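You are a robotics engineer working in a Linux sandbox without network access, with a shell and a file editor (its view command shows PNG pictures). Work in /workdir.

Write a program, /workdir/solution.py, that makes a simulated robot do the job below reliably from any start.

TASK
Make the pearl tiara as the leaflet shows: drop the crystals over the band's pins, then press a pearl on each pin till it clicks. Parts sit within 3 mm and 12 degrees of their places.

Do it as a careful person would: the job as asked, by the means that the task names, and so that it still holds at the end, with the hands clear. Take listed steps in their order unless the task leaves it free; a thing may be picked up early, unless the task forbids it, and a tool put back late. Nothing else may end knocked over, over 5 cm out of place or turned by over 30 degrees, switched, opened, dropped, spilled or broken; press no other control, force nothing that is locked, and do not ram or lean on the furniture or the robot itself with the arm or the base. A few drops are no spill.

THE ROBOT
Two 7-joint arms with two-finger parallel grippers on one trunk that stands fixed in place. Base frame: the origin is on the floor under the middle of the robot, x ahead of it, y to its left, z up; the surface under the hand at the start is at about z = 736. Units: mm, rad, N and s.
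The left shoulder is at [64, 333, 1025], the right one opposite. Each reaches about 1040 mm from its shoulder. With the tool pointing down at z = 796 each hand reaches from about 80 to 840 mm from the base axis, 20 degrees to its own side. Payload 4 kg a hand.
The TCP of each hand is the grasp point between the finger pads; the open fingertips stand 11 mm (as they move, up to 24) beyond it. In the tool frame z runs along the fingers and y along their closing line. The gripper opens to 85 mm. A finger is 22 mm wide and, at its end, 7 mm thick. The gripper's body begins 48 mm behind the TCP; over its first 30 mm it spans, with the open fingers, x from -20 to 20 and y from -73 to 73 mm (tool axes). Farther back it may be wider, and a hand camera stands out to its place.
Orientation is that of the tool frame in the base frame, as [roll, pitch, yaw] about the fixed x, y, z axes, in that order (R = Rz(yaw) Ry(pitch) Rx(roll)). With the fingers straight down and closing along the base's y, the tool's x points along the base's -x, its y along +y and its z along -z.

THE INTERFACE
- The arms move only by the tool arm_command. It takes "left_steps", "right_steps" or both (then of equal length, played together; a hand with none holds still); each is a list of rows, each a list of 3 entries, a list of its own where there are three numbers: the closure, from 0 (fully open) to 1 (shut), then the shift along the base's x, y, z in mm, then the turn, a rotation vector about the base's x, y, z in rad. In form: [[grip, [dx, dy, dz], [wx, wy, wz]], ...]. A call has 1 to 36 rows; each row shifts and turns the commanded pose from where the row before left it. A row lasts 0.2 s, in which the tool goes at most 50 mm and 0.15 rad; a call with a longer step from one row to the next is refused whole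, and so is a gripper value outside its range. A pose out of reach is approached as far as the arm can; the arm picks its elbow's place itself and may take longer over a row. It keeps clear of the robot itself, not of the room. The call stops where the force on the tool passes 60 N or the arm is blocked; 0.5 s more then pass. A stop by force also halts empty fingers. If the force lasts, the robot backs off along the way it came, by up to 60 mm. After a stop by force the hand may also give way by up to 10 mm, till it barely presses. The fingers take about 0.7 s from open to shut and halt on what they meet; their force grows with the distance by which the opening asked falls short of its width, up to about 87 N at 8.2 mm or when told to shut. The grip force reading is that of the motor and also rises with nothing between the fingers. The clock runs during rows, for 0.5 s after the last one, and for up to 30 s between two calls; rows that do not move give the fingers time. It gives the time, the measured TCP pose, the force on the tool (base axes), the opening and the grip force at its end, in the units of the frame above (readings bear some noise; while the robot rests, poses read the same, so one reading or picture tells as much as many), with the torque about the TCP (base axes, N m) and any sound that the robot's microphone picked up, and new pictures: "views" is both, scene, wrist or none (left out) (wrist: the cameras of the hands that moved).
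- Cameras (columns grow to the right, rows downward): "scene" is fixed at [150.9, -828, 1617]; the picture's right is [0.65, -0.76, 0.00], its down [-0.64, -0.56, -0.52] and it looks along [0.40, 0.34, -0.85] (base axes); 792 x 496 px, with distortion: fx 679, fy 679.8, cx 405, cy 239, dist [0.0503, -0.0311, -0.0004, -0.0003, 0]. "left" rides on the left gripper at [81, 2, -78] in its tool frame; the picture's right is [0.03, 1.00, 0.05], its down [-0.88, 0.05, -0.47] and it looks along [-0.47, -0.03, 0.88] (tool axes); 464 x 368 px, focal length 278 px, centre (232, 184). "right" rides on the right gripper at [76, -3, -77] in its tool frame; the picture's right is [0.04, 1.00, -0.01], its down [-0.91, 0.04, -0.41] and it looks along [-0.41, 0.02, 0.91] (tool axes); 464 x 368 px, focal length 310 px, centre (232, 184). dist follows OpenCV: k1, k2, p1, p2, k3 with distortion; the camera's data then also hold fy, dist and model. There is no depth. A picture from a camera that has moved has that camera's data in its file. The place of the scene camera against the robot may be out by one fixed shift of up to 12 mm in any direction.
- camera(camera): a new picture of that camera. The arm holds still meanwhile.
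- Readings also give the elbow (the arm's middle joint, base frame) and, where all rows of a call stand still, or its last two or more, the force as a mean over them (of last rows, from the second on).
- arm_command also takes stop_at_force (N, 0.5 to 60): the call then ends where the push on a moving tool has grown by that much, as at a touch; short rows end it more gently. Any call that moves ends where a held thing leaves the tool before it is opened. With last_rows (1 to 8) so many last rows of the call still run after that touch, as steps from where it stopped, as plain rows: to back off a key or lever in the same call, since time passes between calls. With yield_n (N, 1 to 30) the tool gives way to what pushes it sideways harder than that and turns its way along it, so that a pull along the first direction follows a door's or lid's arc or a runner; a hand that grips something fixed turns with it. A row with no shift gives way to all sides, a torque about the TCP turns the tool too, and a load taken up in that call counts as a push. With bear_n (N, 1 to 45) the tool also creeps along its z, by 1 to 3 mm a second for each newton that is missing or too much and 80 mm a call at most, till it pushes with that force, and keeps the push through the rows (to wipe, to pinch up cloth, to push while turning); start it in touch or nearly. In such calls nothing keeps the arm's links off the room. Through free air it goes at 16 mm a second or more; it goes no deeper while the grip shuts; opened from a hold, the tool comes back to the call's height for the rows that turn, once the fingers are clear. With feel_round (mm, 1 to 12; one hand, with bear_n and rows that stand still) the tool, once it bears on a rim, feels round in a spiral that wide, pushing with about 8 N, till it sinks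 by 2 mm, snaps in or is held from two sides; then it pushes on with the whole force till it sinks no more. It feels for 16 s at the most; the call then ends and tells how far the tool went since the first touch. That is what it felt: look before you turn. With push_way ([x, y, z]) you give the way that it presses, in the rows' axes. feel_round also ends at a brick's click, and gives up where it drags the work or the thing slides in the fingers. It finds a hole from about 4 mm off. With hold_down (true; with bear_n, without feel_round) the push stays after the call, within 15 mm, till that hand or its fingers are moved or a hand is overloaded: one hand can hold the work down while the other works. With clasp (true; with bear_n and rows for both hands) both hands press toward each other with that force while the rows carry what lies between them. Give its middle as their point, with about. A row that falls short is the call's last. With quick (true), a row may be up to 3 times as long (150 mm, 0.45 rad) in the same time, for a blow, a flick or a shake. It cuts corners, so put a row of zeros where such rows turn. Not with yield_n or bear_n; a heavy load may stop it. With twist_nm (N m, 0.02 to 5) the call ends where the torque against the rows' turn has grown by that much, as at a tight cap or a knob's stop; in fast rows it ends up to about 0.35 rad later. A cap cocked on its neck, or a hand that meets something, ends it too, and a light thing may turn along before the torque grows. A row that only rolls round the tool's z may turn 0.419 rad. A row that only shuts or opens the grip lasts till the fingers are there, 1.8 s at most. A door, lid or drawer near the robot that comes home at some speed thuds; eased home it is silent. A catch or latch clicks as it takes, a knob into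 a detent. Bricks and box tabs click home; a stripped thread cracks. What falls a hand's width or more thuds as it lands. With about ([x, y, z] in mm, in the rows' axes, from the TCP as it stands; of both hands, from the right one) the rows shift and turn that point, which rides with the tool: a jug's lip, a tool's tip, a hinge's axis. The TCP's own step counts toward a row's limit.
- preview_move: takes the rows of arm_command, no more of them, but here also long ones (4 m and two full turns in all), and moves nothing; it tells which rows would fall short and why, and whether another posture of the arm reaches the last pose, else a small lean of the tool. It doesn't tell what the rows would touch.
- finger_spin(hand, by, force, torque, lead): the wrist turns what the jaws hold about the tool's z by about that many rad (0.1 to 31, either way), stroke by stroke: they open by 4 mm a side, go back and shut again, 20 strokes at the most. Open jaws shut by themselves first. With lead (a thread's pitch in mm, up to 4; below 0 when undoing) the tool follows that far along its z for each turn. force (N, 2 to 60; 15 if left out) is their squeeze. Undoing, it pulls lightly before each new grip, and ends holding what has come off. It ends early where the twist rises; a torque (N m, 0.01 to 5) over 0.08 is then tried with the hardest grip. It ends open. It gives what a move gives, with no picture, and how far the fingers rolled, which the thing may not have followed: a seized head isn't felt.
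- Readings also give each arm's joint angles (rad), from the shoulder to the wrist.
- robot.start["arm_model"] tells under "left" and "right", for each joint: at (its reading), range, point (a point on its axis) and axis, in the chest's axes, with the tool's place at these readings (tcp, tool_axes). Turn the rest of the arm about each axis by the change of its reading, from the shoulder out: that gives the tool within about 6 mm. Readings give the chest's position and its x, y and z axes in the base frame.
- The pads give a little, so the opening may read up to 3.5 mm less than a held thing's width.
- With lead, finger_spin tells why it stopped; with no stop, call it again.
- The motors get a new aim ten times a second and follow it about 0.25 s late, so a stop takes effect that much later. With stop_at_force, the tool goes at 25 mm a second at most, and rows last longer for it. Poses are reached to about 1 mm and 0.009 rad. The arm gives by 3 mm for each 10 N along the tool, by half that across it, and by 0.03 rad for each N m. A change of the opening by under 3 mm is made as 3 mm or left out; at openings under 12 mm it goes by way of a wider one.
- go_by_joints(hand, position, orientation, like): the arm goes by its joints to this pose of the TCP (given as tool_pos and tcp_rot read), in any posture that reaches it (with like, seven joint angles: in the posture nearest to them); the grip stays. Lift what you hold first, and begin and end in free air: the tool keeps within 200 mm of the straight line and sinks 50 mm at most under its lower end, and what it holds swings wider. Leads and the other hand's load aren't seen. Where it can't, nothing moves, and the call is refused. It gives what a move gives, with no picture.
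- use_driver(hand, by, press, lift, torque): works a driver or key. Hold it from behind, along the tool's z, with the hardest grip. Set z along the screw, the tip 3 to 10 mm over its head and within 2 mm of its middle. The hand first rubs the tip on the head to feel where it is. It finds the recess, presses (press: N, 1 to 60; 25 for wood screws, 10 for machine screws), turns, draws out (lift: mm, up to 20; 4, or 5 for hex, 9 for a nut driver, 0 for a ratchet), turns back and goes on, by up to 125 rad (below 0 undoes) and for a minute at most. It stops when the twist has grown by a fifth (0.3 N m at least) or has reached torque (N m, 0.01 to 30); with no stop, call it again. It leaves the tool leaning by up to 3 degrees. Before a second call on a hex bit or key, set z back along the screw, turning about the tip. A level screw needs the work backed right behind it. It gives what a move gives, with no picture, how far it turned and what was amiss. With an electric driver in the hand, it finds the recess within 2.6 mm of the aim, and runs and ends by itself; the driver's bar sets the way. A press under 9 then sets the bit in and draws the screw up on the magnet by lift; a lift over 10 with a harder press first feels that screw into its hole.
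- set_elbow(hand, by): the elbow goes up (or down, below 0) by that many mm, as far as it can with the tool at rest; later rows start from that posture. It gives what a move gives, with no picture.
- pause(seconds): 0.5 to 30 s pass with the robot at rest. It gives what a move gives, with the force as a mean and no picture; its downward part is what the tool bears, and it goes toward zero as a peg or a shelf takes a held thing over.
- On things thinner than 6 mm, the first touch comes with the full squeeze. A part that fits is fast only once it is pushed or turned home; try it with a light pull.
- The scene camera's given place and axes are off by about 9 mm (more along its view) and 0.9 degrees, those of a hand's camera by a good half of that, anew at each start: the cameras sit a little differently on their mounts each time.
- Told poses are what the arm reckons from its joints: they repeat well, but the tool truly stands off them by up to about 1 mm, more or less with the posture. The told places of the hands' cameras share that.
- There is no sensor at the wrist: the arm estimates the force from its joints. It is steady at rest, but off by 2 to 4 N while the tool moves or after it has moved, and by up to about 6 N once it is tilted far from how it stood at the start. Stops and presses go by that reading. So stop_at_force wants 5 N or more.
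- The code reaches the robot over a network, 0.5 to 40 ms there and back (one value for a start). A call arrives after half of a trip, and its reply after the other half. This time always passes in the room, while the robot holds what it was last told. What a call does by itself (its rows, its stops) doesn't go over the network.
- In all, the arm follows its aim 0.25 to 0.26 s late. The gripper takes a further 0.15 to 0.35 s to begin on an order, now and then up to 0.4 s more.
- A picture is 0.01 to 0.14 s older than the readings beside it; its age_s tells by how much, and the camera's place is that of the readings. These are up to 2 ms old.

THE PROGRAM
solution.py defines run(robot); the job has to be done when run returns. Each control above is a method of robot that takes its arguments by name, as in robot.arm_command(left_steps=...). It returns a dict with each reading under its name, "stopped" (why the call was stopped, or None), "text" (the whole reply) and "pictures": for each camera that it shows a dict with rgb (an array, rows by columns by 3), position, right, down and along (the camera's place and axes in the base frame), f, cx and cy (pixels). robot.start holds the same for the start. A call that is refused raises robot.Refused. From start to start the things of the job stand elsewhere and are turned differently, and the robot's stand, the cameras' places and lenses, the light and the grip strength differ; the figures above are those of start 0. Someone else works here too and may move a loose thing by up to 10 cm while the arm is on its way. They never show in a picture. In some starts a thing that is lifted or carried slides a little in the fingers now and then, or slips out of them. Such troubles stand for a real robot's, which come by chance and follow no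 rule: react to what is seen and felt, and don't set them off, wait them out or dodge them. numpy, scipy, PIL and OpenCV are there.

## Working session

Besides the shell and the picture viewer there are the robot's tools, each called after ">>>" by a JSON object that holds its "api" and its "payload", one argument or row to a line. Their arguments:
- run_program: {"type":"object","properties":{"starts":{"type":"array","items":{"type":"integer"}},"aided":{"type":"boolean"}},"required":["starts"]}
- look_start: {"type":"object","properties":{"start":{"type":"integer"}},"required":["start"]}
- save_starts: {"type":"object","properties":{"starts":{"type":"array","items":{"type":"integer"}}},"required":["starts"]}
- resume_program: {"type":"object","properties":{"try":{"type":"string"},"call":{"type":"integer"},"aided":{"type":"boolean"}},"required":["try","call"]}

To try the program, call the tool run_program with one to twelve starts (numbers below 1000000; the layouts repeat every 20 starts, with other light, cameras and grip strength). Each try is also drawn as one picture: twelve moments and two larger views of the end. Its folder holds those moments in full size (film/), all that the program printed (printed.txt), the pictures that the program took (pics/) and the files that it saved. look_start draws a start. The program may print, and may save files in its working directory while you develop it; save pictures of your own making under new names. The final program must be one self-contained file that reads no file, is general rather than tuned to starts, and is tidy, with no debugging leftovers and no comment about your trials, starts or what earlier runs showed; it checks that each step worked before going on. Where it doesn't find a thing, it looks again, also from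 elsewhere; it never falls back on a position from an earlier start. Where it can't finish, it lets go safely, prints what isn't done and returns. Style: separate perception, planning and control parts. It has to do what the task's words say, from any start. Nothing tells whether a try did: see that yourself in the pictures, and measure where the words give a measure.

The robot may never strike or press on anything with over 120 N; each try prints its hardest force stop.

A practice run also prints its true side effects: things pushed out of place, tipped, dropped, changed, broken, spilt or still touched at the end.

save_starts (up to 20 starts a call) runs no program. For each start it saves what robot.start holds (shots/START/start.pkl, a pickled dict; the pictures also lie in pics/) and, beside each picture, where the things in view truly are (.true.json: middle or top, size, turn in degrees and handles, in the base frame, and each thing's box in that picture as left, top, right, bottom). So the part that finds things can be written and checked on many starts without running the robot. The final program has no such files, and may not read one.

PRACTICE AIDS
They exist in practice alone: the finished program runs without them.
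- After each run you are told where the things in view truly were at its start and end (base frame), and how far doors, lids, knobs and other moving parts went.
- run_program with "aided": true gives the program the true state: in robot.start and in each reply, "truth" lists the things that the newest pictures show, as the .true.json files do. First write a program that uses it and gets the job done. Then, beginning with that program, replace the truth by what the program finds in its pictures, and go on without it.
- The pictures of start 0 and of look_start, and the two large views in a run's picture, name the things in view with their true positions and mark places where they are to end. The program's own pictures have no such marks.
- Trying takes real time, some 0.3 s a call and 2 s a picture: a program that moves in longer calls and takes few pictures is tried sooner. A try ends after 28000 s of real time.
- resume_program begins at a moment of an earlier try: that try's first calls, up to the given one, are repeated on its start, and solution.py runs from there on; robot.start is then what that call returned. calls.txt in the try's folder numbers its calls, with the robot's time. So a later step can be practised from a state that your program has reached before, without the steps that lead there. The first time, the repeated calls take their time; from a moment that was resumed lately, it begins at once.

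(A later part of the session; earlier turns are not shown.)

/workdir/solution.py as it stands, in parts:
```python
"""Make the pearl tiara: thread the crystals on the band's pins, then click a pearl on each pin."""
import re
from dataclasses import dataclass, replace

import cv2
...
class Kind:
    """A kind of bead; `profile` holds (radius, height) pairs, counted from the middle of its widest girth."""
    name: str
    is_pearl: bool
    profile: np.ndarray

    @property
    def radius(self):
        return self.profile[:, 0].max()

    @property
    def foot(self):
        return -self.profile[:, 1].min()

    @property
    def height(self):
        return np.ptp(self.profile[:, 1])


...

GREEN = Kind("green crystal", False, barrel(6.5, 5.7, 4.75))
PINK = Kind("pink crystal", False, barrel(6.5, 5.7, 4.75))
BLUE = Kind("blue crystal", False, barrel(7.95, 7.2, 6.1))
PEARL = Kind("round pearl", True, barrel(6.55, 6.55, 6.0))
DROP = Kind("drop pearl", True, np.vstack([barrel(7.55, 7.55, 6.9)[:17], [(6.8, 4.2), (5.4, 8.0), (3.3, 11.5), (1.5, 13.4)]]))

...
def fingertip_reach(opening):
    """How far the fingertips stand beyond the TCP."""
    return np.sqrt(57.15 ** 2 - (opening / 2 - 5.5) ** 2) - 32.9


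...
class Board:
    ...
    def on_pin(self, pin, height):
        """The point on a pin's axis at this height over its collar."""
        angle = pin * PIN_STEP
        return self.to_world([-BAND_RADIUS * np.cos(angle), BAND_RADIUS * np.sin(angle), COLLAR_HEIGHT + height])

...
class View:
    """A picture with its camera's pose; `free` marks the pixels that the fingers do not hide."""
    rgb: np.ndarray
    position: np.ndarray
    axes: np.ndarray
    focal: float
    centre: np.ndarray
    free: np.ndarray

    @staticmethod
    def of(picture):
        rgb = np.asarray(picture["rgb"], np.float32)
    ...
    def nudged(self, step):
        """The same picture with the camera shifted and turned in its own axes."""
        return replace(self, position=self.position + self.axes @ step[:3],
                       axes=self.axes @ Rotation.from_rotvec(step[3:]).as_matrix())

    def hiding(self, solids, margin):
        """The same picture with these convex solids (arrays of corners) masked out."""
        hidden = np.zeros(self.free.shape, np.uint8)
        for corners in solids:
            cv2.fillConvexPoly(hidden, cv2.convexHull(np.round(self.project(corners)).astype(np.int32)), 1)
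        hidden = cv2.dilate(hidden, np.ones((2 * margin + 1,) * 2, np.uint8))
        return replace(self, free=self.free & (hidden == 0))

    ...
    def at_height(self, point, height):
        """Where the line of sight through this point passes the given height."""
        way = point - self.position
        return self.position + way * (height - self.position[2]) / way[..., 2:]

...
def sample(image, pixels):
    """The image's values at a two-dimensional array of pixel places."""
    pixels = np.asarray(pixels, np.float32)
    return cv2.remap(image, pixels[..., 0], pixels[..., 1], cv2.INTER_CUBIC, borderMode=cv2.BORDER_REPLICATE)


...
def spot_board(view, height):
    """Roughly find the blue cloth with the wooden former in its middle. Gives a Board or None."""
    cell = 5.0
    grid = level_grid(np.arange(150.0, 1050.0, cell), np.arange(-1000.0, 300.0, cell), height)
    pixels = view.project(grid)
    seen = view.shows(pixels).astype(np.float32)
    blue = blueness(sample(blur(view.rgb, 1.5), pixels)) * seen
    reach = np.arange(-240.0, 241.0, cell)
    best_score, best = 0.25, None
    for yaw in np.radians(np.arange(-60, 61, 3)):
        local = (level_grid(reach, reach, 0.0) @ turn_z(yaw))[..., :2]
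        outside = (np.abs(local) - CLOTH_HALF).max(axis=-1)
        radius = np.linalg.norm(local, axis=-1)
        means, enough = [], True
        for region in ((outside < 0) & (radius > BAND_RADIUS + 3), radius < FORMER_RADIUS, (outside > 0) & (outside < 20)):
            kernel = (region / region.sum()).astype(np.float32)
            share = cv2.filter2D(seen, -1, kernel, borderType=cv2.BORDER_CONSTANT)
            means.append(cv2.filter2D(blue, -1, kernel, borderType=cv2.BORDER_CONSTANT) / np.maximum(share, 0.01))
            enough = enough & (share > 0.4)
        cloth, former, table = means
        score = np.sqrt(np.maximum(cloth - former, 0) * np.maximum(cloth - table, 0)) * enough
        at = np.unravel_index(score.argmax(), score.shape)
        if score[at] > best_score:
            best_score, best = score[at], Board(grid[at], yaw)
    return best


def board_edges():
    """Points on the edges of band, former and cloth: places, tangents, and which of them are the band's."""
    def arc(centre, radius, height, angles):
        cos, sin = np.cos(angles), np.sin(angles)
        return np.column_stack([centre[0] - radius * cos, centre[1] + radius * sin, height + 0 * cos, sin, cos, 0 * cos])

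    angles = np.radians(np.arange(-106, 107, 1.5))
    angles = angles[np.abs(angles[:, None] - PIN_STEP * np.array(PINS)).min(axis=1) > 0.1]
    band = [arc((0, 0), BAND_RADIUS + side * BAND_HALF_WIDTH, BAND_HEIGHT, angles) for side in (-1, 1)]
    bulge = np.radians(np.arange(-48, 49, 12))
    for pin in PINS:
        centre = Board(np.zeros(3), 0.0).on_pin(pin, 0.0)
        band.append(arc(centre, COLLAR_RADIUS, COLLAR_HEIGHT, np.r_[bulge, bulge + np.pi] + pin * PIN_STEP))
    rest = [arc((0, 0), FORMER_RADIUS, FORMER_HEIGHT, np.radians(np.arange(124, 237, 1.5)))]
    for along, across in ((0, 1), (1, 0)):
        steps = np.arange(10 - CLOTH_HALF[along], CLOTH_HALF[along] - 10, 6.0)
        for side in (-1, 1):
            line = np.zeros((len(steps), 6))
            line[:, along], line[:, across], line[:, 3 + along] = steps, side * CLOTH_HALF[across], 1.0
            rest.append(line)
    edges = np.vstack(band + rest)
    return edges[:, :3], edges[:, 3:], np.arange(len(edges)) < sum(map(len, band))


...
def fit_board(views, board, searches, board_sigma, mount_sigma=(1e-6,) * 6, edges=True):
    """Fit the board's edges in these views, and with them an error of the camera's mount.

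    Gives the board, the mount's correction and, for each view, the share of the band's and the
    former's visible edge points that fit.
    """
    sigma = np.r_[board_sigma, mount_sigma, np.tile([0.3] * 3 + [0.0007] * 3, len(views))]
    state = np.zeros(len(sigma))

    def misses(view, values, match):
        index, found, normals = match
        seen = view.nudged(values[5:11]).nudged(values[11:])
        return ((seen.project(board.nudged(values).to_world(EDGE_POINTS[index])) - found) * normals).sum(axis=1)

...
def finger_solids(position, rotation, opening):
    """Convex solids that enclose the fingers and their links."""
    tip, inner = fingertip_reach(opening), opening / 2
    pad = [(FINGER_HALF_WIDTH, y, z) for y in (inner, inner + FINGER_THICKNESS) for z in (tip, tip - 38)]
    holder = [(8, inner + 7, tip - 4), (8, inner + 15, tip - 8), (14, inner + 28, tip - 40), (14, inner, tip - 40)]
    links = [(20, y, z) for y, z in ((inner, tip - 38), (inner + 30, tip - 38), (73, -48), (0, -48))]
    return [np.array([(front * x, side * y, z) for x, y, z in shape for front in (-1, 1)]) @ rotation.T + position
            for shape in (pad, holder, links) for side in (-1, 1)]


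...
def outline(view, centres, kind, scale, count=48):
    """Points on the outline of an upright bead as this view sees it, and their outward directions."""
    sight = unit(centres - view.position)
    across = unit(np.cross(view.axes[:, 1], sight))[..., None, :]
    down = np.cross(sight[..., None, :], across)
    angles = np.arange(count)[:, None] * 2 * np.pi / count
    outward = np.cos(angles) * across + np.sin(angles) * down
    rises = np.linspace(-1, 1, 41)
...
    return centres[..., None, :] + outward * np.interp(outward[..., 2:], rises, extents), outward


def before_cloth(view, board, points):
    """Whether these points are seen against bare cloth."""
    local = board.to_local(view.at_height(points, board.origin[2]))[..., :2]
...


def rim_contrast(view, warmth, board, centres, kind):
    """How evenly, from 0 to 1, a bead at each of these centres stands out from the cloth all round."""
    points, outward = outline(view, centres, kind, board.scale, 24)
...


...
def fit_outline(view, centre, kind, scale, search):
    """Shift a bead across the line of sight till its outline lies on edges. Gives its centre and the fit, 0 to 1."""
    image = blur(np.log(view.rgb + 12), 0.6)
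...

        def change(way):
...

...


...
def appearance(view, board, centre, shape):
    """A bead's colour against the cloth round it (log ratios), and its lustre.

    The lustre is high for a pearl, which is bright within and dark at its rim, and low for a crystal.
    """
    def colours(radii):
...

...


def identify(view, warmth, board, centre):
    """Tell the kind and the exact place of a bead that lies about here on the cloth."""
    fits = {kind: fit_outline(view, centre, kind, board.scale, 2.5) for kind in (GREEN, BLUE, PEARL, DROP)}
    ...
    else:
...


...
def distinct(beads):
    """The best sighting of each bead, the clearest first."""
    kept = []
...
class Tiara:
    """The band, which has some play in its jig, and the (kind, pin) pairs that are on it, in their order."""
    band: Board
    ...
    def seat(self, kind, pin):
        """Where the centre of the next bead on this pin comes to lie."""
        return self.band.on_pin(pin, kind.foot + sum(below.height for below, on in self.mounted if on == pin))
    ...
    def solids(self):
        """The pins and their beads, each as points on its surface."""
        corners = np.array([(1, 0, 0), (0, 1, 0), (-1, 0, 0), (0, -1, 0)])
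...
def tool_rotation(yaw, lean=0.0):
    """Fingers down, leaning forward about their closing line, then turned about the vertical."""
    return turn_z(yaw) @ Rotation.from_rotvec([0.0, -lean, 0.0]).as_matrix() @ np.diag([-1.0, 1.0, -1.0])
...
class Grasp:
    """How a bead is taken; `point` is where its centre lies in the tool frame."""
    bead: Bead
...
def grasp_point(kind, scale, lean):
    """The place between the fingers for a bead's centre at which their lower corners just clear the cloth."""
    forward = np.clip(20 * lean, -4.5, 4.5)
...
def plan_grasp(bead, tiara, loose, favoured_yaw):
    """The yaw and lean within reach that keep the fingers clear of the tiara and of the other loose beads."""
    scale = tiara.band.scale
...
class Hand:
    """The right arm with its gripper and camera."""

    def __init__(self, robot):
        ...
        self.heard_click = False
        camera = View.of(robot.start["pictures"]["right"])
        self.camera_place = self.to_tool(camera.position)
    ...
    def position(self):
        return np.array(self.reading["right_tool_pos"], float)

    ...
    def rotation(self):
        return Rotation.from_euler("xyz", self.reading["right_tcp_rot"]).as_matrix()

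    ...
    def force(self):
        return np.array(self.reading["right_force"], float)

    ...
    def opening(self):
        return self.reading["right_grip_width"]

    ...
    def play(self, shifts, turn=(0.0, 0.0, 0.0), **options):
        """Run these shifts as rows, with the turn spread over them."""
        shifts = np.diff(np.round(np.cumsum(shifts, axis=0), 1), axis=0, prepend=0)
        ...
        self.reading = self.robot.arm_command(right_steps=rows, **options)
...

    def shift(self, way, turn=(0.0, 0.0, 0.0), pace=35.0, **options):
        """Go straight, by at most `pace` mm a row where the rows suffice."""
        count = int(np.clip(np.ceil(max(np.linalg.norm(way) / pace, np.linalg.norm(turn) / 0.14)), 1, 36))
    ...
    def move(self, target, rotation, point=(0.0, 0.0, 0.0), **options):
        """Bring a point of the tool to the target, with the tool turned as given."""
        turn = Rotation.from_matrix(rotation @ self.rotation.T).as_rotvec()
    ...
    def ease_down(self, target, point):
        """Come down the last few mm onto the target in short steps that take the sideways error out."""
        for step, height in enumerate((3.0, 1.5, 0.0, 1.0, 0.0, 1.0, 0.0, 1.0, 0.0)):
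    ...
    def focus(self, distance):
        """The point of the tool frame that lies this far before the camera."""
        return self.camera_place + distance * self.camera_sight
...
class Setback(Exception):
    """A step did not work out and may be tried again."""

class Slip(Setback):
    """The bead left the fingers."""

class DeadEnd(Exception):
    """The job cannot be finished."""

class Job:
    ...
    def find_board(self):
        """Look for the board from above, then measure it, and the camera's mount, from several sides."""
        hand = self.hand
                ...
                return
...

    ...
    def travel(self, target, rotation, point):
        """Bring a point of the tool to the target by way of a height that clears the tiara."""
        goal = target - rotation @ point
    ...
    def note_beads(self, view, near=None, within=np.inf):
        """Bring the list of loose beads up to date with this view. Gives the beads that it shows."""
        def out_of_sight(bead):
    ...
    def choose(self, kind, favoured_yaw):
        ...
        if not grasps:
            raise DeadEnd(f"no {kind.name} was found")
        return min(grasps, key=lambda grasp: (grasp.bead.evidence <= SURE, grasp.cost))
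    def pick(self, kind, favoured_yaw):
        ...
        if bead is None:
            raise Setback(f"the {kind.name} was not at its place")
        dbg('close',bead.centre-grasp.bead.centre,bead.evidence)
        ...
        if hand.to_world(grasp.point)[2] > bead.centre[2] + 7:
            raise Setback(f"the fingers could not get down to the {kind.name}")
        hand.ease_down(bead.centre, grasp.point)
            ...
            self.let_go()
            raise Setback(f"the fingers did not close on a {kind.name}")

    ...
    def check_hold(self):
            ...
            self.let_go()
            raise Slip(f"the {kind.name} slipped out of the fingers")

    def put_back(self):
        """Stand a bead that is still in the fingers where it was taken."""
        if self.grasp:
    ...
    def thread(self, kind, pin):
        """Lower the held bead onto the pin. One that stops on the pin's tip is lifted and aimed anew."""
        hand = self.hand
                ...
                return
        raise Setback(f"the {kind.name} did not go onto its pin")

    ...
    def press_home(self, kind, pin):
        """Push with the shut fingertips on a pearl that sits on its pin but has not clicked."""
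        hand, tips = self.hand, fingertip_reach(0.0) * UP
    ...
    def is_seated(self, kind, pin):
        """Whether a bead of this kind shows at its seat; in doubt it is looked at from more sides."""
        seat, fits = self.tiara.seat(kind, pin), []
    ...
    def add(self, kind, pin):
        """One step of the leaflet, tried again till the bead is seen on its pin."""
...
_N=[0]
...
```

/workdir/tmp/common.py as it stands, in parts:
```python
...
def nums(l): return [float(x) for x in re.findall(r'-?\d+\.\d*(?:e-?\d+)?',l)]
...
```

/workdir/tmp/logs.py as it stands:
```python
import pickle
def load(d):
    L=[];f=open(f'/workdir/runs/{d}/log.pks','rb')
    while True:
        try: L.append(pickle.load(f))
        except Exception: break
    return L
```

```bash
cd /workdir && cat > tmp/t1.py <<'E'
exec(open('/workdir/tmp/common.py').read())
A=[];N=[]
for d in sorted(glob.glob('/workdir/runs/0*/out.txt')):
    if d.split('/')[3][:3]<'008': continue
    for l in open(d):
        w=l.split()[1];num=nums(l)
        if w=='pick': k=l.split()[2];lean=num[-2]
        if w=='gripped': g=num
        if w=='staged': s=num
        if w=='insert': ins=num[-7:]
        if w=='pressed' and 'True' in l: A.append([num[2],num[5],ins[2],g[-4],s[1],g[7],g[1],g[4]]);N.append(d.split('/')[3]+' '+l.split()[0]+k)
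A=np.array(A);print('snapdepth F insdepth gripx stagedx pz gripF Fz');print(np.median(A,0),np.percentile(A[:,0],[0,5,25,75,95,100]))
for i in np.argsort(-A[:,0])[:12]: print(N[i],A[i])
for i in np.argsort(A[:,2])[:4]: print(N[i],A[i])
E
python3 tmp/t1.py
```

```text
snapdepth F insdepth gripx stagedx pz gripF Fz
[-0.28 15.2   4.98  0.04  0.03 19.35 41.8   0.3 ] [-1.17 -0.91 -0.5  -0.09  0.6   3.9 ]
009_start1 [287]round [ 3.9  14.7   5.2  -0.2  -0.36 19.35 22.9   1.  ]
011_start544 [281]drop [ 2.1  14.4   6.25  0.21 -1.54 19.11 59.5   0.  ]
011_start342 [293]round [ 2.08  2.8   6.55 -0.09 -1.51 19.57 53.6  -1.3 ]
009_start15 [348]round [ 1.73 16.5   6.57  0.5   0.06 20.82 25.8   0.2 ]
008_start0 [452]round [ 1.67 15.3   5.28 -0.13 -1.32 19.93 50.9  -1.1 ]
010_start27 [398]round [ 1.44  2.7   6.12 -0.08 -0.19 19.64 57.7  -1.8 ]
009_start5 [382]round [ 0.86 15.    5.82  0.07 -0.12 19.31 26.5   0.5 ]
009_start13 [417]round [ 0.83  5.7   6.21 -0.52 -0.94 20.7  29.8   1.  ]
010_start34 [456]round [ 0.76 13.5   6.    0.04 -0.21 19.42 37.4   0.2 ]
009_start6 [300]round [ 0.74 14.6   6.18 -0.17 -0.35 19.45 59.2   0.9 ]
011_start544 [379]round [ 0.65 14.    5.5   0.37 -0.91 19.19 63.1   0.6 ]
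011_start544 [341]round [ 0.59 16.3   5.65  0.25  0.42 19.29 62.    0.  ]
011_start443 [420]round [-1.05 15.3   4.03 -0.11  0.32 19.76 62.2   0.8 ]
011_start948 [358]round [-0.69 15.    4.1   0.04 -0.25 19.05 36.5  -1.6 ]
011_start544 [414]round [-0.63 15.4   4.23  0.19  0.38 20.09 64.8   0.3 ]
011_start443 [383]round [-0.9  14.6   4.28  0.09  0.06 19.26 60.7   0.  ]
```

```bash
cd /workdir && mkdir -p final && cat > final/tiara.py <<'E'
"""Make the pearl tiara: thread the crystals on the band's pins, then click a pearl on each pin.

The right arm does all the work, guided by its hand camera. Units are mm, rad and N.
"""
import re
from dataclasses import dataclass, replace

import cv2
import numpy as np
from scipy.spatial import ConvexHull
from scipy.spatial.transform import Rotation

# ======================================================================================
# The kit and the gripper (the kit's figures are multiplied by its measured scale)
# ======================================================================================

UP = np.array([0.0, 0.0, 1.0])
ROUGH_WORK_HEIGHT = 752.0
CLOTH_HALF = np.array([94.5, 189.2])
BAND_RADIUS, BAND_HALF_WIDTH, BAND_HEIGHT = 64.5, 2.0, 9.6
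COLLAR_RADIUS, COLLAR_HEIGHT = 4.25, 11.4
FORMER_RADIUS, FORMER_HEIGHT = 61.35, 6.1
PINS = range(-3, 4)
PIN_STEP = np.radians(24.0)
PIN_LENGTHS = (31.0, 25.5, 15.8, 6.3)
FINGER_HALF_WIDTH, FINGER_THICKNESS = 11.0, 7.5
FULL_OPENING = 85.0


def turn_z(angle):
    return Rotation.from_rotvec(UP * angle).as_matrix()


def unit(vectors):
    return vectors / np.linalg.norm(vectors, axis=-1, keepdims=True)


def level_distance(a, b):
    return np.linalg.norm((a - b)[..., :2], axis=-1)


def level_grid(xs, ys, height):
    x, y = np.meshgrid(xs, ys, indexing="ij")
    return np.stack([x, y, np.full_like(x, height)], axis=-1)


@dataclass(frozen=True, eq=False)
class Kind:
    """A kind of bead; `profile` holds (radius, height) pairs, counted from the middle of its widest girth."""
    name: str
    is_pearl: bool
    profile: np.ndarray

    @property
    def width(self):
        return 2 * self.profile[:, 0].max()

    @property
    def foot(self):
        return -self.profile[:, 1].min()

    @property
    def height(self):
        return np.ptp(self.profile[:, 1])


def barrel(radius, half_axis, half_height):
    heights = np.linspace(-half_height, half_height, 25)
    return np.column_stack([radius * np.sqrt(1 - (heights / half_axis) ** 2), heights])


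GREEN = Kind("green crystal", False, barrel(6.5, 5.7, 4.75))
PINK = Kind("pink crystal", False, barrel(6.5, 5.7, 4.75))
BLUE = Kind("blue crystal", False, barrel(7.95, 7.2, 6.1))
PEARL = Kind("round pearl", True, barrel(6.55, 6.55, 6.0))
DROP = Kind("drop pearl", True,
            np.vstack([barrel(7.55, 7.55, 6.9)[:17], [(6.8, 4.2), (5.4, 8.0), (3.3, 11.5), (1.5, 13.4)]]))

# The leaflet's steps, one to a line, as (kind, pin); pin 0 is the middle one.
LEAFLET = (
    (GREEN, -2), (GREEN, -1), (BLUE, 0), (GREEN, 1), (GREEN, 2),
    (PINK, -1), (BLUE, 0), (PINK, 1),
    (DROP, 0),
    (PEARL, -1), (PEARL, 1),
    (PEARL, -2), (PEARL, 2),
    (PEARL, -3), (PEARL, 3),
)


@dataclass(frozen=True, eq=False)
class Bead:
    """An upright bead, and how clearly it was seen."""
    kind: Kind
    centre: np.ndarray
    evidence: float = np.inf

    def surface(self, scale):
        angles = np.arange(24)[:, None] * np.pi / 12
        radii, heights = (self.kind.profile[::2] * scale).T
        points = np.stack(np.broadcast_arrays(radii * np.cos(angles), radii * np.sin(angles), heights), axis=-1)
        return self.centre + points.reshape(-1, 3)


@dataclass(frozen=True)
class Board:
    """The pose of the board or the band: the origin is on the cloth under its centre, x away from the middle pin."""
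    origin: np.ndarray
    yaw: float
    scale: float = 1.0

    def to_world(self, points):
        return np.asarray(points, float) * self.scale @ turn_z(self.yaw).T + self.origin

    def to_local(self, points):
        return (np.asarray(points, float) - self.origin) @ turn_z(self.yaw) / self.scale

    def on_pin(self, pin, height):
        """The point on a pin's axis at this height over its collar."""
        angle = pin * PIN_STEP
        return self.to_world([-BAND_RADIUS * np.cos(angle), BAND_RADIUS * np.sin(angle), COLLAR_HEIGHT + height])

    def pin_tip(self, pin):
        return self.on_pin(pin, PIN_LENGTHS[abs(pin)])

    def nudged(self, step):
        return Board(self.origin + step[:3], self.yaw + step[3], self.scale + step[4])


@dataclass(frozen=True)
class Tiara:
    """The band, which has some play in its jig, and the (kind, pin) pairs that are on it, in their order."""
    band: Board
    mounted: tuple = ()

    def seat(self, kind, pin):
        """Where the centre of the next bead on this pin comes to lie."""
        return self.band.on_pin(pin, kind.foot + sum(below.height for below, on in self.mounted if on == pin))

    def solids(self):
        """The pins and their beads, each as points on its surface."""
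        section = np.array([(1, 0, 0), (0, 1, 0), (-1, 0, 0), (0, -1, 0)])
        axes = [np.linspace(self.band.on_pin(pin, 0.0), self.band.pin_tip(pin), 8) for pin in PINS]
        beads = [Bead(kind, Tiara(self.band, self.mounted[:count]).seat(kind, pin))
                 for count, (kind, pin) in enumerate(self.mounted)]
        return ([(axis[:, None] + section).reshape(-1, 3) for axis in axes]
                + [bead.surface(self.band.scale) for bead in beads])


def board_edges():
    """Points on the edges of band, former and cloth: places, tangents, and which of them are the band's."""
    def arc(centre, radius, height, angles):
        cos, sin = np.cos(angles), np.sin(angles)
        columns = (centre[0] - radius * cos, centre[1] + radius * sin, height, sin, cos, 0.0)
        return np.column_stack(np.broadcast_arrays(*columns))

    angles = np.radians(np.arange(-106, 107, 1.5))
    angles = angles[np.abs(angles[:, None] - PIN_STEP * np.array(PINS)).min(axis=1) > 0.1]
    band = [arc((0, 0), BAND_RADIUS + side * BAND_HALF_WIDTH, BAND_HEIGHT, angles) for side in (-1, 1)]
    bulge = np.radians(np.arange(-48, 49, 12))
    for pin in PINS:
        centre = Board(np.zeros(3), 0.0).on_pin(pin, 0.0)
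        band.append(arc(centre, COLLAR_RADIUS, COLLAR_HEIGHT, np.r_[bulge, bulge + np.pi] + pin * PIN_STEP))
    rest = [arc((0, 0), FORMER_RADIUS, FORMER_HEIGHT, np.radians(np.arange(124, 237, 1.5)))]
    for along, across in ((0, 1), (1, 0)):
        steps = np.arange(10 - CLOTH_HALF[along], CLOTH_HALF[along] - 10, 6.0)
        for side in (-1, 1):
            line = np.zeros((len(steps), 6))
            line[:, along], line[:, across], line[:, 3 + along] = steps, side * CLOTH_HALF[across], 1.0
            rest.append(line)
    edges = np.vstack(band + rest)
    return edges[:, :3], edges[:, 3:], np.arange(len(edges)) < sum(map(len, band))


EDGE_POINTS, EDGE_TANGENTS, EDGE_OF_BAND = board_edges()
EDGE_OF_CLOTH = EDGE_POINTS[:, 2] == 0


def fingertip_reach(opening):
    """How far the fingertips stand beyond the TCP."""
    return np.sqrt(57.15 ** 2 - (opening / 2 - 5.5) ** 2) - 32.9


def finger_solids(position, rotation, opening):
    """Convex solids that enclose the fingers and their links."""
    tip, inner = fingertip_reach(opening), opening / 2
    pad = [(FINGER_HALF_WIDTH, y, z) for y in (inner, inner + FINGER_THICKNESS) for z in (tip, tip - 38)]
    holder = [(8, inner + 7, tip - 4), (8, inner + 15, tip - 8), (14, inner + 28, tip - 40), (14, inner, tip - 40)]
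    links = [(20, y, z) for y, z in ((inner, tip - 38), (inner + 30, tip - 38), (73, -48), (0, -48))]
    return [np.array([(front * x, side * y, z) for x, y, z in shape for front in (-1, 1)]) @ rotation.T + position
            for shape in (pad, holder, links) for side in (-1, 1)]


# ======================================================================================
# Perception
# ======================================================================================

# How far a fit may move a pose (x, y, z, yaw, scale) or a camera (shift and turn in its own axes).
FIXED = 1e-6
OVERVIEW_SIGMA = (10, 10, FIXED, 0.1, 0.05)
BOARD_SIGMA = (10, 10, 10, 0.05, 0.05)
BAND_SIGMA = (1.5, 1.5, 0.5, 0.02, FIXED)
MOUNT_SIGMA = (6, 6, 8, 0.015, 0.015, 0.015)
READING_SIGMA = (0.3, 0.3, 0.3, 0.0007, 0.0007, 0.0007)

EDGE_BLOOM = 0.15
DOUBTFUL_EVIDENCE, SURE_EVIDENCE = 0.9, 1.15
PEARL_LUSTRE, PINK_TINT, GREEN_TINT = 0.6, 0.09, 0.21


@dataclass(frozen=True)
class View:
    """A picture with its camera's pose; `free` marks the pixels that nothing known hides."""
    rgb: np.ndarray
    position: np.ndarray
    axes: np.ndarray
    focal: float
    centre: np.ndarray
    free: np.ndarray

    @staticmethod
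    def of(picture):
        rgb = np.asarray(picture["rgb"], np.float32)
        axes = Rotation.from_matrix(np.column_stack([picture[k] for k in ("right", "down", "along")])).as_matrix()
        return View(rgb, np.array(picture["position"], float), axes, float(picture["f"]),
                    np.array([picture["cx"], picture["cy"]]) - 0.5, np.ones(rgb.shape[:2], bool))

    def nudged(self, step):
        """The same picture with the camera shifted and turned in its own axes."""
        return replace(self, position=self.position + self.axes @ step[:3],
                       axes=self.axes @ Rotation.from_rotvec(step[3:]).as_matrix())

    def hiding(self, solids, margin):
        """The same picture with these convex solids (arrays of corners) masked out."""
        hidden = np.zeros(self.free.shape, np.uint8)
        for corners in solids:
            cv2.fillConvexPoly(hidden, cv2.convexHull(np.round(self.project(corners)).astype(np.int32)), 1)
        hidden = cv2.dilate(hidden, np.ones((2 * margin + 1,) * 2, np.uint8))
        return replace(self, free=self.free & (hidden == 0))

    def project(self, points):
        local = (np.asarray(points, float) - self.position) @ self.axes
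        return local[..., :2] / np.maximum(local[..., 2:], 5.0) * self.focal + self.centre

    def at_height(self, point, height):
        """Where the line of sight through this point passes the given height."""
        way = point - self.position
        return self.position + way * (height - self.position[2]) / way[..., 2:]

    def shows(self, pixels):
        rows, columns = self.free.shape
        u, v = np.moveaxis(np.round(pixels).astype(int), -1, 0)
        inside = (u >= 2) & (u < columns - 2) & (v >= 2) & (v < rows - 2)
        return inside & self.free[np.clip(v, 0, rows - 1), np.clip(u, 0, columns - 1)]


def sample(image, pixels):
    """The image's values at a two-dimensional array of pixel places."""
    pixels = np.asarray(pixels, np.float32)
    return cv2.remap(image, pixels[..., 0], pixels[..., 1], cv2.INTER_CUBIC, borderMode=cv2.BORDER_REPLICATE)


def blur(image, sigma):
    return cv2.GaussianBlur(image, (0, 0), sigma)


def blueness(rgb):
    return np.log((np.maximum(rgb[..., 2], 0) + 6) / (np.maximum(rgb[..., 0], 0) + 6))


def spot_board(view):
    """Roughly find the blue cloth with the wooden former in its middle. Gives a Board or None."""
    cell = 5.0
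    grid = level_grid(np.arange(150.0, 1050.0, cell), np.arange(-1000.0, 300.0, cell), ROUGH_WORK_HEIGHT)
    pixels = view.project(grid)
    seen = view.shows(pixels).astype(np.float32)
    blue = blueness(sample(blur(view.rgb, 1.5), pixels)) * seen
    reach = np.arange(-240.0, 241.0, cell)
    best_score, best = 0.25, None
    for yaw in np.radians(np.arange(-60, 61, 3)):
        local = (level_grid(reach, reach, 0.0) @ turn_z(yaw))[..., :2]
        outside = (np.abs(local) - CLOTH_HALF).max(axis=-1)
        radius = np.linalg.norm(local, axis=-1)
        regions = (outside < 0) & (radius > BAND_RADIUS + 3), radius < FORMER_RADIUS, (outside > 0) & (outside < 20)
        means, enough = [], True
        for region in regions:
            kernel = (region / region.sum()).astype(np.float32)
            share = cv2.filter2D(seen, -1, kernel, borderType=cv2.BORDER_CONSTANT)
            means.append(cv2.filter2D(blue, -1, kernel, borderType=cv2.BORDER_CONSTANT) / np.maximum(share, 0.01))
            enough = enough & (share > 0.4)
        cloth, former, table = means
        score = np.sqrt(np.maximum(cloth - former, 0) * np.maximum(cloth - table, 0)) * enough
        at = np.unravel_index(score.argmax(), score.shape)
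        if score[at] > best_score:
            best_score, best = score[at], Board(grid[at], yaw)
    return best


def match_edges(view, board, search, edges):
    """For the chosen edge points, the strongest edge within `search` pixels: indices, pixels and normals.

    The band's edges lie close together, so they are left out of a wide search.
    """
    pixels = view.project(board.to_world(EDGE_POINTS))
    tangents = view.project(board.to_world(EDGE_POINTS + 0.1 * EDGE_TANGENTS)) - pixels
    normals = unit(tangents[:, ::-1] * [1, -1] + 1e-9)
    usable = view.shows(pixels + search * normals) & view.shows(pixels - search * normals)
    index = np.flatnonzero(usable & edges & (~EDGE_OF_BAND | (search < 4)))
    if not len(index):
        return index, pixels[index], normals[index]
    offsets = np.arange(-search - 1, search + 1.01, 0.25)
    profiles = sample(blur(view.rgb, 0.7), pixels[index, None] + normals[index, None] * offsets[:, None])
    light = np.maximum(profiles, 0) ** 2
    change = (light[:, 4:] - light[:, :-4]) / (2 * profiles.mean(axis=(1, 2), keepdims=True) + 10)
    strength = np.linalg.norm(change, axis=-1)
    strength[EDGE_OF_CLOTH[index]] = np.abs(change[EDGE_OF_CLOTH[index]] @ [1.0, 0.0, -1.3])
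    rows, peak = np.arange(len(index)), strength.argmax(axis=1)
    inner = np.clip(peak, 2, strength.shape[1] - 3)
    before, at, after = (strength[rows, inner + k] for k in (-2, 0, 2))
    offset = offsets[2 + inner] + 0.25 * (before - after) / np.minimum(before - 2 * at + after, -1e-6)
    good = (peak == inner) & (at > 6)
    return index[good], (pixels[index] + normals[index] * offset[:, None])[good], normals[index][good]


def fit_board(views, board, searches, board_sigma, mount_sigma=(FIXED,) * 6, edges=True):
    """Fit the board's edges in these views, and with them an error of the camera's mount.

    Gives the board, the mount's correction and, for each view, the share of the band's and the
    former's visible edge points that fit.
    """
    def camera(view, values):
        return view.nudged(values[5:11]).nudged(values[11:])

    def misses(view, values, match):
        index, found, normals = match
        expected = camera(view, values).project(board.nudged(values).to_world(EDGE_POINTS[index]))
        return ((expected - found) * normals).sum(axis=1)

    sigma = np.r_[board_sigma, mount_sigma, np.tile(READING_SIGMA, len(views))]
    state = np.zeros(len(sigma))
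    unknowns = [np.r_[0:11, 11 + 6 * k:17 + 6 * k] for k in range(len(views))]
    for search in searches:
        matches = [match_edges(camera(view, state[ids]), board.nudged(state), search, edges)
                   for view, ids in zip(views, unknowns)]
        for _ in range(3):
            normal, slope = np.eye(len(state)), state / sigma
            for view, ids, match in zip(views, unknowns, matches):
                miss = misses(view, state[ids], match)
                jacobian = np.column_stack([(misses(view, state[ids] + step, match) - miss) / 0.01
                                            for step in np.diag(0.01 * sigma[ids])])
                spread = np.where(EDGE_OF_CLOTH[match[0]], 0.6, 0.3) * search
                weight = 1 / (1 + (5 * miss / search) ** 2) / spread ** 2
                normal[np.ix_(ids, ids)] += jacobian.T @ (jacobian * weight[:, None])
                slope[ids] += jacobian.T @ (miss * weight)
            state -= sigma * np.linalg.solve(normal, slope)
    fitted, mount_error, counted = board.nudged(state), state[5:11], edges & ~EDGE_OF_CLOTH
    shares = []
    for view, ids, match in zip(views, unknowns, matches):
        visible = view.shows(view.nudged(mount_error).project(fitted.to_world(EDGE_POINTS[counted])))
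        fitting = (np.abs(misses(view, state[ids], match)) < 0.7) & counted[match[0]]
        shares.append(fitting.sum() / max(visible.sum(), 60))
    return fitted, mount_error, shares


def track_band(view, tiara):
    """The tiara with its band where this view shows it."""
    view = view.hiding(tiara.solids(), 1)
    guesses = [replace(tiara.band, yaw=tiara.band.yaw + turn) for turn in (0.0, -0.025, 0.025)]
    fits = [fit_board([view], guess, (3, 2, 1.5), BAND_SIGMA, edges=EDGE_OF_BAND) for guess in guesses]
    band, _, (share,) = max(fits, key=lambda fit: fit[2])
    return replace(tiara, band=band) if share > 0.4 else tiara


def outline(view, centres, kind, scale, count=48):
    """Points on the outline of an upright bead as this view sees it, and their outward directions."""
    sight = unit(centres - view.position)
    across = unit(np.cross(view.axes[:, 1], sight))[..., None, :]
    down = np.cross(sight[..., None, :], across)
    angles = np.arange(count)[:, None] * 2 * np.pi / count
    outward = np.cos(angles) * across + np.sin(angles) * down
    rises = np.linspace(-1, 1, 41)
    extents = (kind.profile @ [np.sqrt(1 - rises ** 2), rises]).max(axis=0) * scale + EDGE_BLOOM
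    return centres[..., None, :] + outward * np.interp(outward[..., 2:], rises, extents), outward


def fit_outline(view, centre, kind, scale, search):
    """Shift a bead across the line of sight till its outline lies on edges. Gives its centre and the fit, 0 to 1."""
    def change(points, ways):
        ahead, behind = (sample(image, view.project(points + k * ways[:, None])) for k in (0.3, -0.3))
        return np.linalg.norm(ahead - behind, axis=-1)

    image = blur(np.log(view.rgb + 12), 0.6)
    for span, step in ((search, 0.25), (0.5, 0.04)):
        edge, outward = outline(view, centre, kind, scale)
        sideways = np.roll(outward, len(outward) // 4, axis=0)
        offsets = np.arange(-1.5 * span - 0.5, 1.5 * span + 0.55, 0.05)
        spokes = edge[:, None] + outward[:, None] * offsets[:, None]
        contrast = np.maximum(change(spokes, outward) - change(spokes, sideways), 0)
        evidence = np.tanh(contrast / 0.4) * view.shows(view.project(spokes))
        steps = np.arange(-span, span + step / 2, step)
        shifts = (steps[:, None, None] * outward[0] + steps[None, :, None] * sideways[0]).reshape(-1, 3)
        scores = np.mean([np.interp(shifts @ way, offsets, row) for way, row in zip(outward, evidence)], axis=0)
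        centre = centre + shifts[scores.argmax()]
    return centre, scores.max()


def before_cloth(view, board, points):
    """Whether these points are seen against bare cloth."""
    local = board.to_local(view.at_height(points, board.origin[2]))[..., :2]
    return (np.abs(local) < CLOTH_HALF - 1.0).all(axis=-1) & (np.linalg.norm(local, axis=-1) > BAND_RADIUS + 3)


def rim_contrast(view, board, centres, kind):
    """How evenly, from 0 to 1, a bead at each of these centres stands out from the cloth all round."""
    warmth = blur(np.log(view.rgb @ np.float32([0.6, 0.4, 0.0]) + 8), 0.7)
    edge, outward = outline(view, centres, kind, board.scale, 24)
    inner, outer = view.project(edge - (2.0 if kind.is_pearl else 0.5) * outward), view.project(edge + 1.3 * outward)
    usable = view.shows(outer) & before_cloth(view, board, edge + 1.6 * outward)
    step = sample(warmth, inner) - sample(warmth, outer)
    return (np.tanh(step / 0.15) * usable).sum(axis=-1) / np.maximum(usable.sum(axis=-1), 17)


def appearance(view, board, centre, shape):
    """A bead's colour against the cloth round it (log ratios), and its lustre.

    The lustre is high for a pearl, which is bright within and dark at its rim, and low for a crystal.
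    """
    def colours(radii):
        points = centre + outward[:, None] * radii[:, None]
        pixels = view.project(points)
        usable = view.shows(pixels) & before_cloth(view, board, points)
        return np.log(np.maximum(sample(view.rgb, pixels), 1))[usable | ~usable.any()]

    edge, outward = outline(view, centre, shape, board.scale)
    cloth = np.median(colours(np.arange(10, 15.1)), axis=0)
    core = np.percentile(colours(np.arange(1, 4.1, 0.5))[:, 0], 33)
    rim = sample(view.rgb[..., 0], view.project(edge[:, None] - outward[:, None] * [[0.1], [0.6], [1.1]])).max(axis=1)
    lustre = (core - cloth[0]) + 2 * (core - np.log(max(np.percentile(rim, 35), 1)))
    return np.median(colours(np.arange(2, 5.1, 0.5)), axis=0) - cloth, lustre


def identify(view, board, centre):
    """Tell the kind and the exact place of a bead that lies about here on the cloth."""
    places, fits = {}, {}
    for shape in (GREEN, BLUE, PEARL, DROP):
        places[shape], fits[shape] = fit_outline(view, centre, shape, board.scale, 2.5)
    places[PINK], fits[PINK] = places[GREEN], fits[GREEN]
    shape = max(fits, key=fits.get)
    (red, green, blue), lustre = appearance(view, board, places[shape], shape)
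    if lustre > PEARL_LUSTRE:
        kind = DROP if fits[DROP] > fits[PEARL] - 0.1 else PEARL
    elif red - green > PINK_TINT:
        kind = PINK
    else:
        kind = GREEN if green - blue + 0.8 * (fits[GREEN] - fits[BLUE]) > GREEN_TINT else BLUE
    # Either end of the drop passes for a round pearl, so the whole drop's outline counts for more.
    evidence = fits[kind] * (1.3 if kind is DROP else 1.0) + rim_contrast(view, board, places[kind][None], kind)[0]
    return Bead(kind, view.at_height(places[kind], board.origin[2] + kind.foot * board.scale), evidence)


def distinct(beads):
    """The best sighting of each bead, the clearest first."""
    kept = []
    for bead in sorted(beads, key=lambda bead: -bead.evidence):
        if bead.evidence > DOUBTFUL_EVIDENCE and all(level_distance(bead.centre, other.centre) > 9 for other in kept):
            kept.append(bead)
    return kept


def find_beads(view, board, near=None, within=np.inf):
    """The beads that this view shows on the cloth; if asked, only those near a place."""
    cells = level_grid(*(np.arange(-half, half, 1.0) for half in CLOTH_HALF), PEARL.foot)
    grid = board.to_world(cells)
    usable = view.shows(view.project(grid)) & (unit(view.position - grid)[..., 2] > 0.62)
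    usable &= np.linalg.norm(cells[..., :2], axis=-1) > BAND_RADIUS + 7
    if near is not None:
        usable &= level_distance(grid, near) < within
    if not usable.any():
        return []
    scores = np.zeros(usable.shape, np.float32)
    scores[usable] = np.concatenate([
        np.max([rim_contrast(view, board, part, shape) for shape in (GREEN, BLUE, PEARL, DROP)], axis=0)
        for part in np.array_split(grid[usable], usable.sum() // 4000 + 1)])
    peaks = (scores > 0.48) & (scores == cv2.dilate(scores, np.ones((7, 7), np.uint8)))
    candidates = list(grid[peaks]) + ([] if near is None else [near])
    return distinct([identify(view, board, centre) for centre in candidates])


def slide_in_hand(view, centre, kind, scale):
    """The shift of a held bead from where it should be; zero unless the picture clearly shows one."""
    _, fit_in_place = fit_outline(view, centre, kind, scale, 0.5)
    place, fit = fit_outline(view, centre, kind, scale, 5.0)
    return place - centre if fit > max(fit_in_place + 0.08, 0.3) else np.zeros(3)


# ======================================================================================
# Planning
# ======================================================================================

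SHOULDER = np.array([60.0, -335.0, 1025.0])
WRIST_BEHIND_TCP, WRIST_REACH = 310.0, 728.0
LEAST_YAW = np.radians(-22.0)
TIP_CLEARANCE, GRIP_PLAY = 1.1, 6.0

# A look is a place on the board, the camera's distance from it, and the tool's yaw and lean in degrees.
CALIBRATION_LOOKS = (
    ((0, -125, 0), 200, (0, 0)),
    *(((-15, 0, 10), 175, angles) for angles in ((0, 20), (-20, 0), (60, -12), (130, 0), (90, 20))),
    ((0, 125, 0), 200, (0, 0)),
)
SEARCH_LOOKS = tuple(((x, y, 0), 210, (yaw, 0))
                     for x, yaw in ((45, 0), (-35, 0), (15, 90), (-25, 135)) for y in (-145, 0, 145))

# Each new try takes a bead from another side, and each new go at a pin aims a little elsewhere (tool frame).
FAVOURED_YAWS = np.radians((45, 0, 90, 135, 20, 70))
AIM_OFFSETS = ((0, 0, 0), (0, 0, 0), (1.4, 0, 0), (-1.4, 0, 0), (0, 1.4, 0), (0, -1.4, 0))


def overview_spots(hint):
    """Places over which to look for the board: before the arm, where the scene camera hints, and round about."""
    spots = [np.array([x, y, ROUGH_WORK_HEIGHT]) for x in (600, 450) for y in (-450, -300, -650)]
    return spots[:1] + ([hint.origin] if hint else []) + spots[1:]


def tool_rotation(yaw, lean=0.0):
    """Fingers down, leaning forward about their closing line, then turned about the vertical."""
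    return turn_z(yaw) @ Rotation.from_rotvec([0.0, -lean, 0.0]).as_matrix() @ np.diag([-1.0, 1.0, -1.0])


def overreach(position, rotation, reserve=0.0):
    """By how much this pose of the TCP lies beyond the arm's reach."""
    return max(np.linalg.norm(position - WRIST_BEHIND_TCP * rotation[:, 2] - SHOULDER) + reserve - WRIST_REACH, 0.0)


def within_reach(position, rotation):
    return position + unit((SHOULDER - position) * (1, 1, 0)) * overreach(position, rotation)


@dataclass(frozen=True)
class Grasp:
    """How a bead is taken; `point` is where its centre lies in the tool frame."""
    bead: Bead
    yaw: float
    lean: float
    point: np.ndarray
    cost: float

    @property
    def rotation(self):
        return tool_rotation(self.yaw, self.lean)


def grasp_point(kind, scale, lean):
    """The place between the fingers for a bead's centre at which their lower corners just clear the cloth."""
    forward = np.clip(20 * lean, -4.5, 4.5)
    rise = kind.foot * scale - TIP_CLEARANCE - (FINGER_HALF_WIDTH - abs(forward)) * abs(np.sin(lean))
    return np.array([forward, 0.0, fingertip_reach(kind.width) - rise / np.cos(lean)])


def plan_grasp(bead, tiara, loose, favoured_yaw):
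    """The yaw and lean within reach that keep the fingers clear of the tiara and of the other loose beads."""
    scale, ample = tiara.band.scale, 6.0
    fingers = finger_solids(np.zeros(3), np.eye(3), bead.kind.width * scale + GRIP_PLAY)
    hulls = [ConvexHull(solid).equations for solid in fingers]
    obstacles = np.vstack([tiara.band.to_world(EDGE_POINTS[~EDGE_OF_CLOTH]), *tiara.solids(),
                           *(other.surface(scale) for other in loose if other is not bead)])
    obstacles = obstacles[level_distance(obstacles, bead.centre) < 50]
    grasps = []
    for lean in np.radians(np.arange(-9, 19, 3)):
        point = grasp_point(bead.kind, scale, lean)
        for yaw in LEAST_YAW + np.radians(np.arange(0, 180, 5)):
            rotation = tool_rotation(yaw, lean)
            position = bead.centre - rotation @ point
            local = (obstacles - position) @ rotation
            clearance = min((local @ hull[:, :3].T + hull[:, 3]).max(axis=1).min(initial=ample) for hull in hulls)
            cost = (0.3 * (ample - clearance) ** 2 + 2 * overreach(position, rotation, reserve=10.0)
                    + 25 * abs(lean) + 0.5 * abs(yaw - favoured_yaw))
            grasps.append(Grasp(bead, yaw, lean, point, cost))
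    return min(grasps, key=lambda grasp: grasp.cost)


def placing_yaw(band, pin):
    """The tool's yaw at a pin: one finger inside the band and one outside, within the wrist's range."""
    tolerance = np.radians(12.0)
    radial = band.yaw + np.pi / 2 - pin * PIN_STEP
    return LEAST_YAW + max((radial - LEAST_YAW + tolerance) % np.pi - tolerance, 0.0)


def checking_yaws(band, pin):
    """Yaws from which to look at a pin, turning toward the middle of the wrist's range."""
    yaw = placing_yaw(band, pin)
    return yaw + np.copysign([0.0, 0.5, 1.0], LEAST_YAW + np.pi / 2 - yaw)


# ======================================================================================
# Control
# ======================================================================================

TRAVEL_HEIGHT = 95.0
SQUEEZE = 10.0
TOUCH_FORCE, PRESS_LIMIT = 7.0, 45.0
SEATED_FITS = (0.35, 0.30, 0.26)


class Setback(Exception):
    """A step did not work out and may be tried again."""


class Slip(Setback):
    """The bead left the fingers."""


class DeadEnd(Exception):
    """The job cannot be finished."""


class Hand:
    """The right arm with its gripper and camera."""

    def __init__(self, robot):
        self.robot, self.reading = robot, robot.start
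        self.asked_opening = FULL_OPENING
        self.mount_error = np.zeros(6)
        self.heard_click = False
        camera = View.of(robot.start["pictures"]["right"])
        self.camera_place = self.to_tool(camera.position)
        self.camera_sight = self.rotation.T @ camera.axes[:, 2]

    @property
    def position(self):
        return np.array(self.reading["right_tool_pos"], float)

    @property
    def rotation(self):
        return Rotation.from_euler("xyz", self.reading["right_tcp_rot"]).as_matrix()

    @property
    def push(self):
        """The force with which the tool bears down."""
        return self.reading["right_force"][2]

    @property
    def opening(self):
        return self.reading["right_grip_width"]

    def to_tool(self, point):
        return self.rotation.T @ (point - self.position)

    def to_world(self, point):
        return self.position + self.rotation @ point

    def focus(self, distance):
        """The point of the tool frame that lies this far before the camera."""
        return self.camera_place + distance * self.camera_sight

    def play(self, shifts, turn=(0.0, 0.0, 0.0), **options):
        """Run these shifts as rows, with the turn spread over them."""
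        shifts = np.diff(np.round(np.cumsum(shifts, axis=0), 1), axis=0, prepend=0)
        grip = float(np.clip(1 - self.asked_opening / FULL_OPENING, 0, 1))
        rows = [[grip, shift.tolist(), (np.asarray(turn) / len(shifts)).tolist()] for shift in shifts]
        self.reading = self.robot.arm_command(right_steps=rows, **options)
        self.heard_click |= bool(re.search(r"^heard:.*(snap|click)", self.reading["text"], re.MULTILINE))

    def shift(self, way, turn=(0.0, 0.0, 0.0), pace=35.0, **options):
        """Go straight, by at most `pace` mm a row where the rows suffice."""
        count = int(np.clip(np.ceil(max(np.linalg.norm(way) / pace, np.linalg.norm(turn) / 0.14)), 1, 36))
        self.play([np.asarray(way, float) / count] * count, turn, **options)

    def move(self, target, rotation, point=(0.0, 0.0, 0.0), **options):
        """Bring a point of the tool to the target, with the tool turned as given."""
        turn = Rotation.from_matrix(rotation @ self.rotation.T).as_rotvec()
        self.shift(target - rotation @ point - self.position, turn, **options)

    def ease_down(self, target, point):
        """Come down the last few mm onto the target in short steps that take the sideways error out."""
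        for step, height in enumerate((3.0, 1.5, 0.0, 1.0, 0.0, 1.0, 0.0, 1.0, 0.0)):
            self.shift((target + height * UP - self.to_world(point)) * (0.7, 0.7, 1.0), pace=2.0)
            if step >= 2 and np.linalg.norm((target - self.to_world(point)) * (1.0, 1.0, 0.45)) < 0.35 + 0.03 * step:
                return

    def press(self, point, floor):
        """Push down till it clicks, the force is at its limit or the tool's point is at the floor; then ease off."""
        for _ in range(20):
            if self.heard_click or self.push > PRESS_LIMIT or self.to_world(point)[2] < floor:
                break
            self.shift(-2.0 * UP, pace=1.0)
        self.shift(0.4 * max(self.push - 4, 0) * UP, pace=3.0)

    def grip(self, opening):
        self.asked_opening = opening
        self.play(np.zeros((2, 3)))

    def look(self, margin=3):
        """A view from where the hand is, with the fingers and so many pixels round them masked out."""
        self.play(np.zeros((1, 3)), views="wrist")
        view = View.of(self.reading["pictures"]["right"]).nudged(self.mount_error)
        return view.hiding(finger_solids(self.position, self.rotation, self.opening), margin)

    def look_at(self, target, distance, angles=(0, 0)):
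        """A view of the target with wide margins, for use before the camera's mount is measured."""
        self.move(target, tool_rotation(*np.radians(angles)), self.focus(distance))
        return self.look(margin=12)


class Job:
    """Works through the leaflet and keeps track of where the parts are."""

    def __init__(self, robot):
        self.scene = View.of(robot.start["pictures"]["scene"])
        self.hand = Hand(robot)
        self.board = self.tiara = self.grasp = None
        self.loose = []

    @property
    def steps_left(self):
        return LEAFLET[len(self.tiara.mounted):] if self.tiara else LEAFLET

    @property
    def safe_height(self):
        return self.board.origin[2] + TRAVEL_HEIGHT

    def width(self, kind):
        return kind.width * self.board.scale

    # ---- moving ----

    def rise(self):
        """Go straight up to the height that clears the tiara, bending inward only at the end of the arm's reach."""
        hand = self.hand
        for _ in range(2):
            lift = self.safe_height - hand.position[2]
            if lift > 3:
                heights = np.linspace(0, lift, int(lift // 10) + 2)
                hand.play(np.diff([within_reach(hand.position + h * UP, hand.rotation) for h in heights], axis=0))

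    def travel(self, target, rotation, point=(0.0, 0.0, 0.0)):
        """Bring a point of the tool to the target by way of a height that clears the tiara."""
        goal = target - rotation @ point
        self.rise()
        self.hand.move(within_reach(np.r_[goal[:2], max(goal[2], self.safe_height)], rotation), rotation, pace=25.0)
        if goal[2] < self.safe_height:
            self.hand.move(goal, rotation, pace=10.0)

    # ---- finding things ----

    def find_board(self):
        """Look for the board from above, then measure it, and the camera's mount, from several sides."""
        hand = self.hand
        for spot in overview_spots(spot_board(self.scene)):
            board = spot_board(hand.look_at(spot, 440.0))
            if board is None:
                continue
            overview = hand.look_at(board.origin, 360.0)
            board, _, (share,) = fit_board([overview], spot_board(overview) or board, (12, 8, 5, 3, 2), OVERVIEW_SIGMA)
            if share < 0.25:
                continue
            views = [hand.look_at(board.to_world(place), *pose) for place, *pose in CALIBRATION_LOOKS]
            searches = (20, 12, 7, 4, 3, 2, 1.5)
            board, mount_error, shares = fit_board([overview] + views, board, searches, BOARD_SIGMA, MOUNT_SIGMA)
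            if np.median(shares) > 0.6:
                self.board, self.tiara, hand.mount_error = board, Tiara(board), mount_error
                for view in (views[0], views[-1]):
                    self.note_beads(view.nudged(mount_error))
                return
        raise DeadEnd("the board with the band was not found")

    def note_beads(self, view, near=None, within=np.inf):
        """Bring the list of loose beads up to date with this view. Gives the beads that it shows."""
        def out_of_sight(bead):
            outside = near is not None and level_distance(bead.centre, near) > within - 3
            return outside or not view.shows(view.project(bead.surface(1.2))).all()

        view = view.hiding(self.tiara.solids(), 2)
        seen = find_beads(view, self.board, near, within)
        self.loose = distinct(seen + list(filter(out_of_sight, self.loose)))
        return seen

    def forget(self, bead):
        self.loose = [other for other in self.loose if level_distance(other.centre, bead.centre) > 9]

    def choose(self, kind, favoured_yaw):
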